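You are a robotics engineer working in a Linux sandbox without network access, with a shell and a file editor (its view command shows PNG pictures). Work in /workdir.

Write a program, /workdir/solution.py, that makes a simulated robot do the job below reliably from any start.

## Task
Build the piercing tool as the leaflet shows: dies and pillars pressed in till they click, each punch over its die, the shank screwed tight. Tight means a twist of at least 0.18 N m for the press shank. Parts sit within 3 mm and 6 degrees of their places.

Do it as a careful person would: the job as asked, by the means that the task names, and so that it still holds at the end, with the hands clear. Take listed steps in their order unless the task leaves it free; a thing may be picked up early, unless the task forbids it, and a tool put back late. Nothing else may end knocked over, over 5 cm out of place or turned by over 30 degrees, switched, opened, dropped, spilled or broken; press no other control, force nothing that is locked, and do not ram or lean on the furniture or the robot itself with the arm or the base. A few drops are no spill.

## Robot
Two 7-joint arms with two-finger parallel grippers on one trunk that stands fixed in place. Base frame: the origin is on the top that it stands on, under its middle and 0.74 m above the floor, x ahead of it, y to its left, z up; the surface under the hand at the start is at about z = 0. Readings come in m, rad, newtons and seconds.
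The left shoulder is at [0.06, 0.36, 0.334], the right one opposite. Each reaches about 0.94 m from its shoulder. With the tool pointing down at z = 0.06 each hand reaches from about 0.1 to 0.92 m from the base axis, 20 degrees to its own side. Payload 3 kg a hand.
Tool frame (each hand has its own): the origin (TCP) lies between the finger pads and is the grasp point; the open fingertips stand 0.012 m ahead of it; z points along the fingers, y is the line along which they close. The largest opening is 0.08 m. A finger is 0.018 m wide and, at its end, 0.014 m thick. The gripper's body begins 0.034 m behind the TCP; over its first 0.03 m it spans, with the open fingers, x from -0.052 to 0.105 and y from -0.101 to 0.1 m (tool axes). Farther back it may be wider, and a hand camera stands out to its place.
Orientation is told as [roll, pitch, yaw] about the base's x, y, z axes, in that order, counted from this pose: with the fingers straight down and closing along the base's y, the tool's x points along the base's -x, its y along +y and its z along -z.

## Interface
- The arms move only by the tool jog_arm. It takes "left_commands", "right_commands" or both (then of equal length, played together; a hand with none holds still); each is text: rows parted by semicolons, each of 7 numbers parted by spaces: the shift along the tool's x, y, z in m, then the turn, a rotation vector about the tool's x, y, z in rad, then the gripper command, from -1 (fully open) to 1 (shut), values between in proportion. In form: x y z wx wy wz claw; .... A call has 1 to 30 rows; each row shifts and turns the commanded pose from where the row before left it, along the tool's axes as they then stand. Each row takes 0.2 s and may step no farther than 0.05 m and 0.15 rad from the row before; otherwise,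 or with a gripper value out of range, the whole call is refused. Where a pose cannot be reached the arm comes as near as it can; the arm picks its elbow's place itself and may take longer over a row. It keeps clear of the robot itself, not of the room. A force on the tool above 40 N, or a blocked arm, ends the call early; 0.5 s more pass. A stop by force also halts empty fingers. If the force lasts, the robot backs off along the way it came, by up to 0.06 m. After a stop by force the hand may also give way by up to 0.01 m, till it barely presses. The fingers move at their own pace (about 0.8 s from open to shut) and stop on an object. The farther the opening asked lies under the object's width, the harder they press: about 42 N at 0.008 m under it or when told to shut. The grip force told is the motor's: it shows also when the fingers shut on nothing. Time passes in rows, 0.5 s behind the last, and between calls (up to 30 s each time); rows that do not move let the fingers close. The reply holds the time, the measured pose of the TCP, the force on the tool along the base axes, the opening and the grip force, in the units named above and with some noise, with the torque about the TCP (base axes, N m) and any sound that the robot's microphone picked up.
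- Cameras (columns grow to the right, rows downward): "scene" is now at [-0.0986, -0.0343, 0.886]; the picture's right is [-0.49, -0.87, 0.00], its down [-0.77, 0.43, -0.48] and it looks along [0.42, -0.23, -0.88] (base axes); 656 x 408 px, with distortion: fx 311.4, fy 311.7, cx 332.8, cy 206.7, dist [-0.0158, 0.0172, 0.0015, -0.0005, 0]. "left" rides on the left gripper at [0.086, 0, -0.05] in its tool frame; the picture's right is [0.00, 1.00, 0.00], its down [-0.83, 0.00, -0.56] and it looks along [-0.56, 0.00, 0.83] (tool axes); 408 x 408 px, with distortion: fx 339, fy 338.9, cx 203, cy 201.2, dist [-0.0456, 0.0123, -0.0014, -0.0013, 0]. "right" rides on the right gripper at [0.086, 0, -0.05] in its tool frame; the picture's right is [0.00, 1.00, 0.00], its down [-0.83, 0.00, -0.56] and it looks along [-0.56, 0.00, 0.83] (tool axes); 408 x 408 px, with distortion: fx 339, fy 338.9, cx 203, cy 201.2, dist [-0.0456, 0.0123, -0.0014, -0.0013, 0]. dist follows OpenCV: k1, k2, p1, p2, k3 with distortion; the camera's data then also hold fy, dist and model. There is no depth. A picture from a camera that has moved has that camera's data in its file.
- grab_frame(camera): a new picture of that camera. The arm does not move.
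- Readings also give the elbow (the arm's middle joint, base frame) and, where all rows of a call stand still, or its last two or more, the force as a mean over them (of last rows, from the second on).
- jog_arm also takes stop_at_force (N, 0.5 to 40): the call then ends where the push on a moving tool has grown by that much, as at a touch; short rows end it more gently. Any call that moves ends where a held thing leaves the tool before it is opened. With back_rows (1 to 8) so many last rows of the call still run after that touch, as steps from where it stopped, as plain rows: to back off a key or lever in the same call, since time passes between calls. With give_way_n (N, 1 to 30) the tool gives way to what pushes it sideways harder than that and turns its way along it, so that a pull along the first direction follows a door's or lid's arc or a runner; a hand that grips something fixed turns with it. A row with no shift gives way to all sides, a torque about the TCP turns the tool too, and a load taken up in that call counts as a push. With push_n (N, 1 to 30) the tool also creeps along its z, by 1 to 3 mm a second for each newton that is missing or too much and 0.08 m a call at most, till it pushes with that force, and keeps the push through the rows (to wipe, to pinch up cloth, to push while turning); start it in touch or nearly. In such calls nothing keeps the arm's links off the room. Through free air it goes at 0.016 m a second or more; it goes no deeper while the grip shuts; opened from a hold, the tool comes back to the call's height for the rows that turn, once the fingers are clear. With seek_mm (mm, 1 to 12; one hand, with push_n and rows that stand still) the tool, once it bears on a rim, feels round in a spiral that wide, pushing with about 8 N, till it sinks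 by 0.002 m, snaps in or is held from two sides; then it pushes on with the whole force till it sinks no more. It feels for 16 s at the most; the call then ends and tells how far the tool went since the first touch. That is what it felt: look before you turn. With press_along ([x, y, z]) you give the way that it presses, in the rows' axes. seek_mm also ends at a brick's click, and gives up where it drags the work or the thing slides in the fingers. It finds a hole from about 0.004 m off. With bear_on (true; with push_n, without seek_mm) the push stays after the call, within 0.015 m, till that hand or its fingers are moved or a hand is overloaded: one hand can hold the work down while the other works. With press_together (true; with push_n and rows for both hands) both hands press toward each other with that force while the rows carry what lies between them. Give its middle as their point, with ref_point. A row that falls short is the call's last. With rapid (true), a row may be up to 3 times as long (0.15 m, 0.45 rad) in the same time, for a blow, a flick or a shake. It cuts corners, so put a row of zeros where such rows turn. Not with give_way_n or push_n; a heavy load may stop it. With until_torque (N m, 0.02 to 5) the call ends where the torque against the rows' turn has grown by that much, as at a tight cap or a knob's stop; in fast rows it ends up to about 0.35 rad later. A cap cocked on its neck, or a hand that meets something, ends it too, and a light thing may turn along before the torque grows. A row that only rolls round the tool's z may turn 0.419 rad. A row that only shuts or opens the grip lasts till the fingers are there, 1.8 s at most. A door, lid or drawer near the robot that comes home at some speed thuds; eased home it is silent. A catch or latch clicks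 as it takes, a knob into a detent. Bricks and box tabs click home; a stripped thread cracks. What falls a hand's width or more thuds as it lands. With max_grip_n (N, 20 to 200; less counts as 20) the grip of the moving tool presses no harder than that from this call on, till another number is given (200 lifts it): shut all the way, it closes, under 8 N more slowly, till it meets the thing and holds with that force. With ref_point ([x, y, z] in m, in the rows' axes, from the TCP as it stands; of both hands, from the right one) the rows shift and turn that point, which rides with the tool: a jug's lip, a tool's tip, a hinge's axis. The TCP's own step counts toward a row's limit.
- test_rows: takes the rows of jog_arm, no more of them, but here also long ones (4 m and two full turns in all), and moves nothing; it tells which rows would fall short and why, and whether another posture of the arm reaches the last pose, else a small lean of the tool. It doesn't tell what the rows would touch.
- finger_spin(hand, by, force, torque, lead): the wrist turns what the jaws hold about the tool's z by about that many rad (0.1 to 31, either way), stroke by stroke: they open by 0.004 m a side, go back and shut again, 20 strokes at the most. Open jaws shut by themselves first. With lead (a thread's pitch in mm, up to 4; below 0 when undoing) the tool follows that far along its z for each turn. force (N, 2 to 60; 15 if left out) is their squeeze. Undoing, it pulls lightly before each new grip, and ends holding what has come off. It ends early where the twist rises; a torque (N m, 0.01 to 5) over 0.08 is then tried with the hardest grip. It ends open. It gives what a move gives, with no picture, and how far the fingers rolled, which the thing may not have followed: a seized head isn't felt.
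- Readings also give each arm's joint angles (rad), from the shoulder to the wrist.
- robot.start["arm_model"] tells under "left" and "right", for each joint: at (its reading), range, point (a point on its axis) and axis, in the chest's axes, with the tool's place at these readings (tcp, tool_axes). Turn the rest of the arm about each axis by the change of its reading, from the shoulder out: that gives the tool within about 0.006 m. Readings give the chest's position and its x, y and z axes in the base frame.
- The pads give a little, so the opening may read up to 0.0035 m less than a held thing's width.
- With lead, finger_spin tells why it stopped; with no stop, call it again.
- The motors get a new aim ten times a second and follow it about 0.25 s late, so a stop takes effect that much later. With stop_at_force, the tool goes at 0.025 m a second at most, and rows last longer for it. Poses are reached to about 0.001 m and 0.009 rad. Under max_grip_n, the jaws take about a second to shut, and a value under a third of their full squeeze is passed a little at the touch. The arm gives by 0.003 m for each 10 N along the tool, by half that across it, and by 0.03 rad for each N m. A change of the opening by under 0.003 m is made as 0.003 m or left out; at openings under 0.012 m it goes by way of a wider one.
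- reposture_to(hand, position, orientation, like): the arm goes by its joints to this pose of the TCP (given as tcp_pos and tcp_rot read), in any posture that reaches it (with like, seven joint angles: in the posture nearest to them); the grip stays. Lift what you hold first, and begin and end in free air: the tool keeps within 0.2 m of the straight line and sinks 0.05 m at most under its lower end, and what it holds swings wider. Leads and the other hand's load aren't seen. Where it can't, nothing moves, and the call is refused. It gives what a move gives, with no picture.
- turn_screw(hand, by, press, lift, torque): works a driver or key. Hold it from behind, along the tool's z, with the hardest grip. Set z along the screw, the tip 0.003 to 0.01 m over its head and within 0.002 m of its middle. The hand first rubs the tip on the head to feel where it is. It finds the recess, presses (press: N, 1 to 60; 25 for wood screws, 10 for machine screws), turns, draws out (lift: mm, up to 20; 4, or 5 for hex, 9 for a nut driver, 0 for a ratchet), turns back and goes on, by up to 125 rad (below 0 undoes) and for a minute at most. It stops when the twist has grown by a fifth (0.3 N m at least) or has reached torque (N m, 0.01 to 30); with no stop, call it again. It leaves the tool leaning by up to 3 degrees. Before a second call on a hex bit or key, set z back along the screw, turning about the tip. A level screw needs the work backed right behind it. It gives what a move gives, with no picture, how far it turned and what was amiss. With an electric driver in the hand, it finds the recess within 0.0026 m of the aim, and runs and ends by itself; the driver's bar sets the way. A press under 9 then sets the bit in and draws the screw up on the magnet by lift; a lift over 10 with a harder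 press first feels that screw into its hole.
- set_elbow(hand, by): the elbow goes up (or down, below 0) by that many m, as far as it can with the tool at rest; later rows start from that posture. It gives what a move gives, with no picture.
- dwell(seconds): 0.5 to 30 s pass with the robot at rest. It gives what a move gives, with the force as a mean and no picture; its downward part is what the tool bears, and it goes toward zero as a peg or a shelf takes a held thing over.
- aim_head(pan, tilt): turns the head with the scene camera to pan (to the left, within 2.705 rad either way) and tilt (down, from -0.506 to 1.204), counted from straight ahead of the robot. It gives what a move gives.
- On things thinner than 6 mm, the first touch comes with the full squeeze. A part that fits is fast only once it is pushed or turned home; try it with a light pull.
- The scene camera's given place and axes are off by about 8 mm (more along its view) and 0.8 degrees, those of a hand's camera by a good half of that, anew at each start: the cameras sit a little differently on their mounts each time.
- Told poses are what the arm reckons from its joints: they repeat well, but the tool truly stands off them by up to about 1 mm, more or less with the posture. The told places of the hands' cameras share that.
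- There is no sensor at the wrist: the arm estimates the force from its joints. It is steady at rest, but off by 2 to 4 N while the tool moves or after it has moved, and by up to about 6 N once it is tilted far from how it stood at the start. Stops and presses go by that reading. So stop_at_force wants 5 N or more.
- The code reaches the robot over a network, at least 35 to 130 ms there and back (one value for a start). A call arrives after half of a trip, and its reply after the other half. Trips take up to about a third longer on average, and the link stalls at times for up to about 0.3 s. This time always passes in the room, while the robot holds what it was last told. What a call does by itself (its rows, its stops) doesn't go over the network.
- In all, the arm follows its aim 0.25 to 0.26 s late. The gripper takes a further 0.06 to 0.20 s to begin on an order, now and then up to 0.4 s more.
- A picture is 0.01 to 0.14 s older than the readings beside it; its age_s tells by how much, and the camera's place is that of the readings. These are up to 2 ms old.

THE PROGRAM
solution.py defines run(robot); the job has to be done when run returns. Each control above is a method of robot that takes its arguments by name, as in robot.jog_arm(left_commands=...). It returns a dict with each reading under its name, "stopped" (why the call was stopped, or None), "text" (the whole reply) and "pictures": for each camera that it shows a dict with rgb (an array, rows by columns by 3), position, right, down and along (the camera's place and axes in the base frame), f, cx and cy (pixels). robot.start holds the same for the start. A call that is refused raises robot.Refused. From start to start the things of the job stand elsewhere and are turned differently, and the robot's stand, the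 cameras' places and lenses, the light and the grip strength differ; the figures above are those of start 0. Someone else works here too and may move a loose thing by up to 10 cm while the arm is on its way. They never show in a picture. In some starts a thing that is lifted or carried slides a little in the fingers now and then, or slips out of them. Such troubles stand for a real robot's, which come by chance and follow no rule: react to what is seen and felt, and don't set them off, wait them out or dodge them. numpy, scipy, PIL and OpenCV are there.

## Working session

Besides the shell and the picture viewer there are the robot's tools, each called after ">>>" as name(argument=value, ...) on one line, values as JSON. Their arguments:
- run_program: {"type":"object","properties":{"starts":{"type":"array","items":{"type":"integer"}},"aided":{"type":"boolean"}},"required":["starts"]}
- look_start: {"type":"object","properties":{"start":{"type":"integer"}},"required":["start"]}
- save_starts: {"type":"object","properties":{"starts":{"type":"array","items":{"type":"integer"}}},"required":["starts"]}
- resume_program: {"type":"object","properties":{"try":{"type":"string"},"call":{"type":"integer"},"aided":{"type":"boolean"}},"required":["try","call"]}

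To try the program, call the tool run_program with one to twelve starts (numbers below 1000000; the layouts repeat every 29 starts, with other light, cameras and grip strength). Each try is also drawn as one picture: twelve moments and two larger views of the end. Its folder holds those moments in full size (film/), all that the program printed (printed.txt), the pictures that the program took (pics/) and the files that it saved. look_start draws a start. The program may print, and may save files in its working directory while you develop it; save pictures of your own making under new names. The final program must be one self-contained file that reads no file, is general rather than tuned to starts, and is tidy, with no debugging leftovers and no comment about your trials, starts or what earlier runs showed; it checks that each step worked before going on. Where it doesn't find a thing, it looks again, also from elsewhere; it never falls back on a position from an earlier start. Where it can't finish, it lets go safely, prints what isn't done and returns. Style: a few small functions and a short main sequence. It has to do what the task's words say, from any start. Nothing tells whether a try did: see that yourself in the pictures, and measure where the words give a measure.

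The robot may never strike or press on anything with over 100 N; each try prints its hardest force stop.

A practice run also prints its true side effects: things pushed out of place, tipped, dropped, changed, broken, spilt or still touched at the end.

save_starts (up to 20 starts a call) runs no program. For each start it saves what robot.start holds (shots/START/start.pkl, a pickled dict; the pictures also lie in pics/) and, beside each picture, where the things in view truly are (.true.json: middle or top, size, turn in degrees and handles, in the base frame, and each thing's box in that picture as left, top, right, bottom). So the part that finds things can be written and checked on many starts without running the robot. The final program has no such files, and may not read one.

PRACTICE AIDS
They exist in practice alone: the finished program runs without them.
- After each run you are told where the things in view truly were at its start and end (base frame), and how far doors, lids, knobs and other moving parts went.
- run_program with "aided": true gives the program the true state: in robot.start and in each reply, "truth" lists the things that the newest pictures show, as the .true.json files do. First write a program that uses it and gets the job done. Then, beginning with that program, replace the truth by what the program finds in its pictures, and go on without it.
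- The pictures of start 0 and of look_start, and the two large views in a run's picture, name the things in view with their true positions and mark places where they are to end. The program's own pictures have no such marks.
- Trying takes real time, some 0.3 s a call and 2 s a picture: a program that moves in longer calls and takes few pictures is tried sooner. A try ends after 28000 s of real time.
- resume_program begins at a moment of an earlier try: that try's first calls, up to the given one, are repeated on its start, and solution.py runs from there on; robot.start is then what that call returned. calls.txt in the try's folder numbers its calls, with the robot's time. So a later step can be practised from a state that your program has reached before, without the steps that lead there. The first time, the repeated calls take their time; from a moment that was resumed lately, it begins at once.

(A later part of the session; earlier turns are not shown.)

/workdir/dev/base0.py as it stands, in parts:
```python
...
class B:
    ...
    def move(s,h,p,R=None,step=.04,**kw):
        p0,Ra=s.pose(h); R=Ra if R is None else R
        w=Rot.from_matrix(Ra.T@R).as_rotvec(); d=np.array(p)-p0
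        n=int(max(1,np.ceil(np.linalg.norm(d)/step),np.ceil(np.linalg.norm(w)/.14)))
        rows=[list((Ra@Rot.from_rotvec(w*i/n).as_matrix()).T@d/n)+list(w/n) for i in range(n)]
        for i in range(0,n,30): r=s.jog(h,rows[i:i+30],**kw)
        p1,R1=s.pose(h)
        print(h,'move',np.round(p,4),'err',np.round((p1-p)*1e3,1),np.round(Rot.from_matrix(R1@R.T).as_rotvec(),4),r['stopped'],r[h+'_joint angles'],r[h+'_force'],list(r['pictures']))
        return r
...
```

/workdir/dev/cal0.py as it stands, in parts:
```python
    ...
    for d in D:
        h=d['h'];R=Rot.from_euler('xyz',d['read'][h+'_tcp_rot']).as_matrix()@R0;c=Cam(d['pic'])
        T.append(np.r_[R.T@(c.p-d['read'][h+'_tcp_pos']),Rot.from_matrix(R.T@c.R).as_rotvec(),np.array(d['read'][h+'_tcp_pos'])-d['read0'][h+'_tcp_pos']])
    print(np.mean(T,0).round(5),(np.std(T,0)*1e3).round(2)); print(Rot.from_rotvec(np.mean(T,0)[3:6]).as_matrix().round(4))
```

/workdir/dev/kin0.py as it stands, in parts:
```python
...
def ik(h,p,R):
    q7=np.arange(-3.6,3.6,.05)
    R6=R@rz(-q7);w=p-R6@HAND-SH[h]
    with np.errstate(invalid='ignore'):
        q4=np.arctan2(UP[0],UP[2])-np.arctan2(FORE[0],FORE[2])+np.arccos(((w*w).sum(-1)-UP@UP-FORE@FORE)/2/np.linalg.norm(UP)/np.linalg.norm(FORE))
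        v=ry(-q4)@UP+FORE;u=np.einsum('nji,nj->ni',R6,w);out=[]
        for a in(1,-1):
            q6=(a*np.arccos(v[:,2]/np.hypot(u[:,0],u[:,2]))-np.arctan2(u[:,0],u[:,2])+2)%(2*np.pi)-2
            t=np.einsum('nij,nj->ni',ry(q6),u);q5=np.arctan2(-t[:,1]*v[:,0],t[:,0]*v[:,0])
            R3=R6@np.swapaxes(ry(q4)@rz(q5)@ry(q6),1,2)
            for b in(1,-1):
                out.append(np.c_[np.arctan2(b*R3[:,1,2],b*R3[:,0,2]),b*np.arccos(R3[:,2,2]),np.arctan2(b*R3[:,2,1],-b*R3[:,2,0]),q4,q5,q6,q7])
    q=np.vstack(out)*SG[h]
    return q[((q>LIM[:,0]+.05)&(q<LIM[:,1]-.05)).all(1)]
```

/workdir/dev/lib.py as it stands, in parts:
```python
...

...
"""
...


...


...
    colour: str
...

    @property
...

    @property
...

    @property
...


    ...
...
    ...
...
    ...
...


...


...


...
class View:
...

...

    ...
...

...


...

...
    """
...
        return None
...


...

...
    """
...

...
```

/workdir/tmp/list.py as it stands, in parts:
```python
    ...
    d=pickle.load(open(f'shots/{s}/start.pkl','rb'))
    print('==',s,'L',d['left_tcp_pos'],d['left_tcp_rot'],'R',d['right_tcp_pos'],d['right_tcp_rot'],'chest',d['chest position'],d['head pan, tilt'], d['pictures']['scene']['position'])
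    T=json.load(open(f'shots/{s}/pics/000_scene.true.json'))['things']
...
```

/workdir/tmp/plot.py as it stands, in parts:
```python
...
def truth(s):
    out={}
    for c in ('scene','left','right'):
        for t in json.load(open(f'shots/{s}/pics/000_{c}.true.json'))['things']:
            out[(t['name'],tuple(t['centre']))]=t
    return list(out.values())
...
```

View /workdir/tmp/a.png

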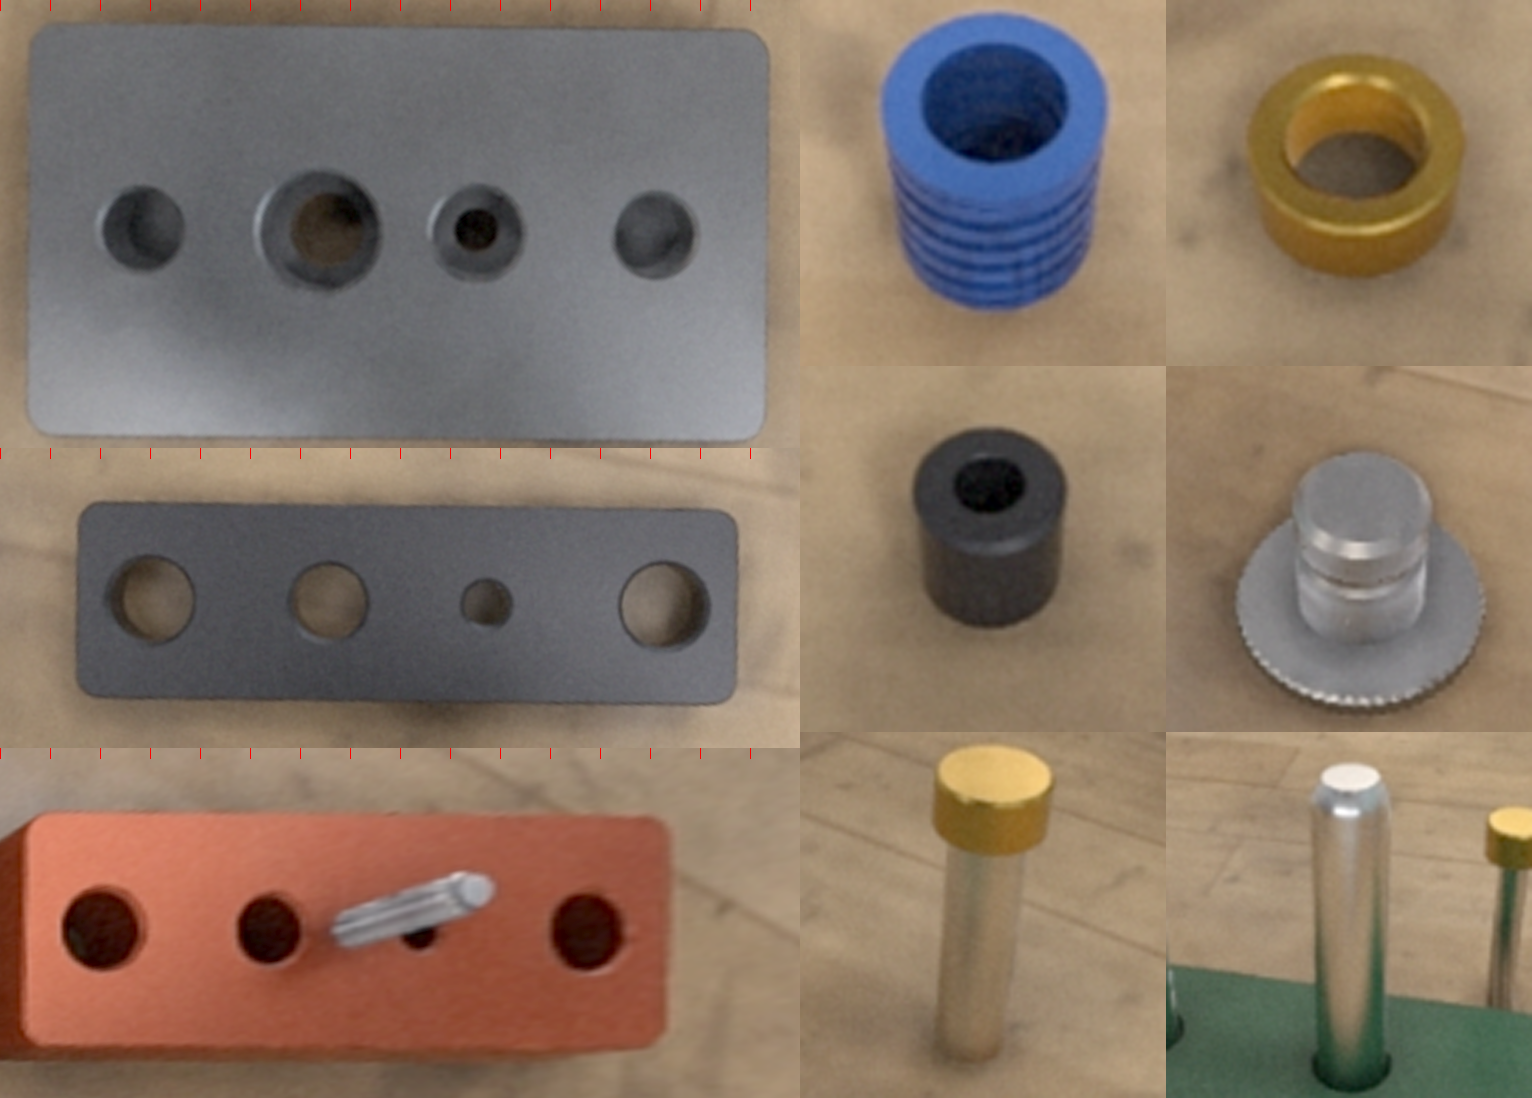

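```bash
cd /workdir
mkdir -p src; cat > dev/build.sh <<'E'
#!/bin/sh
cd /workdir; cat src/*.py > dev/lib.py; cat dev/lib.py "$@" > solution.py; python3 -c "import ast;ast.parse(open('solution.py').read())"
E
chmod +x dev/build.sh
cat > src/10_shapes.py <<'E'
"""Builds the piercing tool in the leaflet's order, finding every part with the hand cameras.

Lengths are in metres, but for the shape tables (mm). A pose is a 4 x 4 matrix in the base frame.
"""
from dataclasses import dataclass, field

import cv2
import numpy as np
from scipy.optimize import least_squares
from scipy.sparse.csgraph import dijkstra
from scipy.spatial.transform import Rotation

MM = 0.001
UP = np.array([0.0, 0.0, 1.0])


class Trouble(Exception):
    """A step did not work."""


# ---------------------------------------------------------------- poses

def rot_z(angle):
    c, s, o = np.cos(angle), np.sin(angle), np.zeros(np.shape(angle))
    return np.stack([c, -s, o, s, c, o, o, o, o + 1], -1).reshape(o.shape + (3, 3))


def rot_y(angle):
    c, s, o = np.cos(angle), np.sin(angle), np.zeros(np.shape(angle))
    return np.stack([c, o, s, o, o + 1, o, -s, o, c], -1).reshape(o.shape + (3, 3))


def pose_of(place=(0, 0, 0), axes=np.eye(3)):
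    pose = np.eye(4)
    pose[:3, :3], pose[:3, 3] = axes, place
    return pose


def nudge(six):
    """The pose of a shift and a rotation vector."""
    return pose_of(six[:3], Rotation.from_rotvec(six[3:]).as_matrix())


def raised(pose, height):
    return pose_of(UP * height) @ pose


def apply(pose, points):
    return np.asarray(points) @ pose[:3, :3].T + pose[:3, 3]


def unit(vectors):
    return vectors / (np.linalg.norm(vectors, axis=-1, keepdims=True) + 1e-12)


inv, norm = np.linalg.inv, np.linalg.norm


# ---------------------------------------------------------------- shapes

def block(length, width, foot, top, corner=5, x=0):
    return np.array([x, length / 2, width / 2, corner, foot, top]) * MM


def rod(diameter, foot, top, x=0):
    return block(diameter, diameter, foot, top, diameter / 2, x)


@dataclass
class Shape:
    """Upright blocks and rods; the first has the colour, and the holes (x, diameter) in its top."""
    colour: str
    solids: list
    holes: tuple = ()

    @property
    def height(self):
        return max(solid[5] for solid in self.solids)

    @property
    def radius(self):
        return max(solid[1] for solid in self.solids)

    @property
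    def round(self):
        return self.solids[0][1] == self.solids[0][3]


SHAPES = {
    "shoe": Shape("grey", [block(150, 84, 0, 20)], ((-52, 17), (-16, 25), (16, 19), (52, 17))),
    "holder": Shape("green", [block(208, 56, 0, 24)], ((-78, 18), (-26, 18), (26, 16), (78, 10))),
    "stripper": Shape("grey", [block(134, 40, 0, 10)], ((-52, 18), (-16, 16), (16, 10), (52, 18))),
    "punch plate": Shape("orange", [block(138, 50, 0, 16), rod(8, 16, 36)],
                         ((-52, 18), (-16, 16), (16, 10), (52, 18))),
    "large die": Shape("grey", [rod(24, 0, 19)], ((0, 15),)),
    "small die": Shape("grey", [rod(18, 0, 19)], ((0, 9),)),
    "pillar": Shape("grey", [rod(16, 0, 89), rod(11, 93, 94)]),
    "collar": Shape("gold", [rod(26, 0, 12)], ((0, 17),)),
    "spring": Shape("blue", [rod(26, 0, 28)], ((0, 17),)),
    "large punch": Shape("gold", [rod(20, 52, 62), rod(14, 0, 52)]),
    "small punch": Shape("gold", [rod(16, 52, 62), rod(8, 0, 52)]),
    "shank": Shape("grey", [rod(50, 0, 6), rod(24, 6, 36)]),
    "leaflet": Shape("grey", [block(420, 297, -2, 0, corner=1)]),
}


@dataclass(eq=False)
class Thing:
    kind: str
    pose: np.ndarray

    @property
    def shape(self):
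        return SHAPES[self.kind]

    @property
    def place(self):
        return self.pose[:3, 3]

    @property
    def middle(self):
        return apply(self.pose, UP * self.shape.height / 2)

    def distance(self, points):
        """Signed distance of points from the thing's surface."""
        x, y, z = np.moveaxis(apply(inv(self.pose), points), -1, 0)
        nearest = np.inf
        for centre, half_x, half_y, corner, foot, top in self.shape.solids:
            flat = corner_distance(abs(x - centre) - half_x + corner, abs(y) - half_y + corner) - corner
            nearest = np.minimum(nearest, corner_distance(flat, np.maximum(foot - z, z - top)))
        return nearest


def corner_distance(a, b):
    return np.hypot(np.maximum(a, 0), np.maximum(b, 0)) + np.minimum(np.maximum(a, b), 0)


def rim(solid, z):
    """Points round a solid at one height, and the rim's direction at each."""
    centre, half_x, half_y, corner = solid[:4]
    if half_x == corner:
        turn = rot_z(np.arange(36) * np.pi / 18)
        return turn[:, :, 0] * corner + [centre, 0, z], turn[:, :, 1]
    xs, ys = np.linspace(-1, 1, 24) * (half_x - corner), np.linspace(-1, 1, 12) * (half_y - corner)
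    points = [(x, s * half_y, z) for x in xs for s in (1, -1)] + [(s * half_x, y, z) for y in ys for s in (1, -1)]
    return np.array(points) + [centre, 0, 0], np.repeat(np.eye(3)[:2], [48, 24], axis=0)


def edges(thing, eye, others=()):
    """Points and directions (in the thing's frame) of the edges that can be seen from eye."""
    local_eye, shape = apply(inv(thing.pose), eye), thing.shape
    found = [rim(solid, z) for solid in shape.solids for z in solid[4:]]
    found += [rim(rod(size, 0, 0, x), z) for x, size in shape.holes for z in shape.solids[0][4:]]
    for centre, radius, _, corner, foot, top in shape.solids:
        x, y = local_eye[0] - centre, local_eye[1]
        if radius == corner and np.hypot(x, y) > 1.5 * radius:
            heights = np.arange(foot + 2 * MM, top - MM, 2 * MM)[:, None]
            for side in (1, -1):
                outward = rot_z(np.arctan2(y, x) + side * np.arccos(radius / np.hypot(x, y)))[:, 0]
                found.append((outward * radius + [centre, 0, 0] + heights * UP, UP + 0 * heights))
    points, directions = (np.vstack(column) for column in zip(*found))
    world = apply(thing.pose, points)
    sight = world[:, None] + unit(eye - world)[:, None] * np.geomspace(MM, 0.1, 30)[:, None]
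    seen = np.all([each.distance(sight).min(1) > -0.1 * MM for each in (thing, *others)], axis=0)
    return points[seen], directions[seen]


E
cat > src/20_vision.py <<'E'
# ---------------------------------------------------------------- pictures and edge fitting

class View:
    """A hand camera's picture. mount is the camera's mounting error, shared by all its pictures."""

    def __init__(self, picture, mount):
        self.mount = mount
        axes = Rotation.from_matrix(np.c_[picture["right"], picture["down"], picture["along"]])
        self.told = pose_of(picture["position"], axes.as_matrix())
        self.lens = np.array([[picture["f"], 0, picture["cx"]],
                              [0, picture.get("fy", picture["f"]), picture["cy"]], [0, 0, 1]])
        self.dist = np.array(picture.get("dist", np.zeros(5)), float)
        self.rgb = np.asarray(picture["rgb"], np.uint8)
        self.image = cv2.GaussianBlur(self.rgb.astype(np.float32), (0, 0), 0.7)
        self.free = np.ones(self.rgb.shape[:2], bool)

    @property
    def pose(self):
        return self.told @ nudge(self.mount)

    @property
    def eye(self):
        return self.pose[:3, 3]

    def project(self, points):
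        x, y, z = np.moveaxis(apply(inv(self.pose), points), -1, 0)
        x, y = (np.clip(v / np.maximum(z, MM), -2, 2) for v in (x, y))
        (k1, k2, p1, p2, k3), r = self.dist, x * x + y * y
        gain = 1 + r * (k1 + r * (k2 + r * k3))
        bent = np.stack([x * gain + 2 * p1 * x * y + p2 * (r + 2 * x * x),
                         y * gain + 2 * p2 * x * y + p1 * (r + 2 * y * y)], -1)
        return bent * np.diag(self.lens)[:2] + self.lens[:2, 2]

    def ground(self, pixels, z):
        """Where the pixels' rays meet the level z."""
        flat = cv2.undistortPoints(np.array(pixels, float).reshape(-1, 1, 2), self.lens, self.dist)[:, 0]
        rays = np.c_[flat, np.ones(len(flat))] @ self.pose[:3, :3].T
        return self.eye + rays * (z - self.eye[2]) / np.minimum(rays[:, 2:], -0.01)

    def shows(self, points):
        """Which points lie in the picture, and not behind the robot."""
        return sample(self.free.astype(np.float32), self.project(points), cv2.BORDER_CONSTANT) > 0.99


def sample(image, pixels, border=cv2.BORDER_REPLICATE):
    grid = pixels.astype(np.float32).reshape(len(pixels), -1, 2)
    return cv2.remap(image, grid, None, cv2.INTER_LINEAR, borderMode=border).reshape(pixels.shape[:-1] + image.shape[2:])


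def match_edges(view, thing, reach, others=()):
    """Seeks each edge of the thing up to reach pixels to its sides.

    Returns the edge points, the pixels found, the edges' normals and the contrast there.
    """
    points, directions = edges(thing, view.eye, others)
    inside = view.shows(apply(thing.pose, points)) if len(points) else np.zeros(0, bool)
    if inside.sum() < 8:
        return None
    points, directions = points[inside], directions[inside]
    pixels = view.project(apply(thing.pose, points))
    along = unit(view.project(apply(thing.pose, points + 0.1 * MM * directions)) - pixels)
    normals = along[:, ::-1] * [1, -1]
    steps = np.arange(-reach - 1, reach + 1.01, 0.25)
    line = pixels[:, None] + steps[:, None] * normals[:, None]
    profile = np.mean([sample(view.image, line + k * along[:, None]) for k in (-1, 0, 1)], axis=0)
    slope, steps = norm(profile[:, 6:] - profile[:, :-6], axis=-1), steps[4:-4]
    before, here, after = slope[:, :-2], slope[:, 1:-1], slope[:, 2:]
    peaks = here * ((here >= before) & (here > after))
    best = np.arange(len(points)), np.argmax(peaks * np.exp(-(steps / reach) ** 2), axis=1)
    fraction = (after[best] - before[best]) / np.maximum(2 * (2 * here[best] - before[best] - after[best]), 1e-3)
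    offsets = steps[best[1]] + 0.25 * np.clip(fraction, -1, 1)
    return points, pixels + offsets[:, None] * normals, normals, peaks[best]


def misfit(view, thing, match):
    points, pixels, normals, _ = match
    return ((view.project(apply(thing.pose, points)) - pixels) * normals).sum(1)


def align(pairs, assign, spread, reaches, others=()):
    """Finds the numbers for assign() that lay the things' edges on those in their views.

    spread tells how large each number may well be.
    """
    def residuals(scaled):
        assign(scaled * spread)
        return np.concatenate([misfit(*each) * np.minimum(each[2][3] / 30, 1) for each in matches] + [0.3 * scaled])

    scaled = np.zeros(len(spread))
    for reach in reaches:
        matches = [(view, thing, match) for view, thing in pairs if (match := match_edges(view, thing, reach, others))]
        scaled = least_squares(residuals, scaled, loss="cauchy", f_scale=reach / 4, max_nfev=12).x
        assign(scaled * spread)
    return scaled * spread


E
dev/build.sh; cat > tmp/t.py <<'E'
import sys; sys.path[:0]=['dev','tmp']
from lib import *
import pickle
from plot import truth
N={'die shoe':'shoe','black stripper plate':'stripper','blue die spring':'spring','orange punch plate':'punch plate','stripper collar':'collar','pillar and punch holder':'holder','guide pillar':'pillar','large die button':'large die','small die button':'small die','large piercing punch':'large punch','small piercing punch':'small punch','press shank':'shank'}
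D=pickle.load(open('runs/006_start0/data.pkl','rb'))
T=[Thing(N[t['name']],pose_of(t['centre'][:2]+[t['foot_top_z'][0]],rot_z(np.radians(t['yaw'])))) for t in truth(0) if t['name'] in N]
T.append(Thing('holder',pose_of([.212,-.057,0],rot_z(np.radians(-45)))))
M={'left':np.zeros(6),'right':np.zeros(6)}
V=[View(d['pic'],M[d['h']]) for d in D]
for v in V: v.free[295:,:80]=False; v.free[295:,310:]=False
P0=[t.pose.copy() for t in T]
def assign(x):
    M['left'][:]=x[:6];M['right'][:]=x[6:12]
    for i,t in enumerate(T): a=x[12+3*i:];t.pose=P0[i]@nudge([a[0],a[1],0,0,0,a[2]])
pairs=[(v,t) for i,v in enumerate(V) if not 35<=i<=39 for t in T if norm(v.eye-t.place)<.42 and v.shows(t.middle[None])[0]]
print(len(pairs))
import time;t0=time.time()
x=align(pairs,assign,np.r_[[.005]*3,[.01]*3,[.005]*3,[.01]*3,[.002,.002,.02]*len(T)],(12,6,3,2))
print(time.time()-t0,M)
for i,t in enumerate(T): print(t.kind,((t.place-P0[i][:3,3])*1e3).round(2))
pickle.dump((M,[(t.kind,t.pose) for t in T]),open('tmp/fit6.pkl','wb'))
E
python3 tmp/t.py
```

```text
127
21.745508670806885 {'left': array([ 0.0031382 ,  0.00287767, -0.00749366,  0.00143613,  0.00072243,
        0.00923314]), 'right': array([-0.00096773,  0.00200713,  0.00180831,  0.00143271,  0.00704585,
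        0.00135357])}
shoe [ 0.98 -0.53  0.  ]
collar [0.98 0.24 0.  ]
spring [ 0.76 -0.03  0.  ]
collar [ 2.36 -0.87  0.  ]
spring [ 1.12 -0.28  0.  ]
large punch [0.89 1.2  0.  ]
small punch [1.12 0.95 0.  ]
stripper [ 0.65 -0.24  0.  ]
punch plate [-0.09 -0.28  0.  ]
pillar [0.6  0.83 0.  ]
pillar [0.54 0.63 0.  ]
large die [0.32 0.31 0.  ]
small die [1.25 0.31 0.  ]
shank [0.56 0.98 0.  ]
holder [1.08 0.95 0.  ]
```

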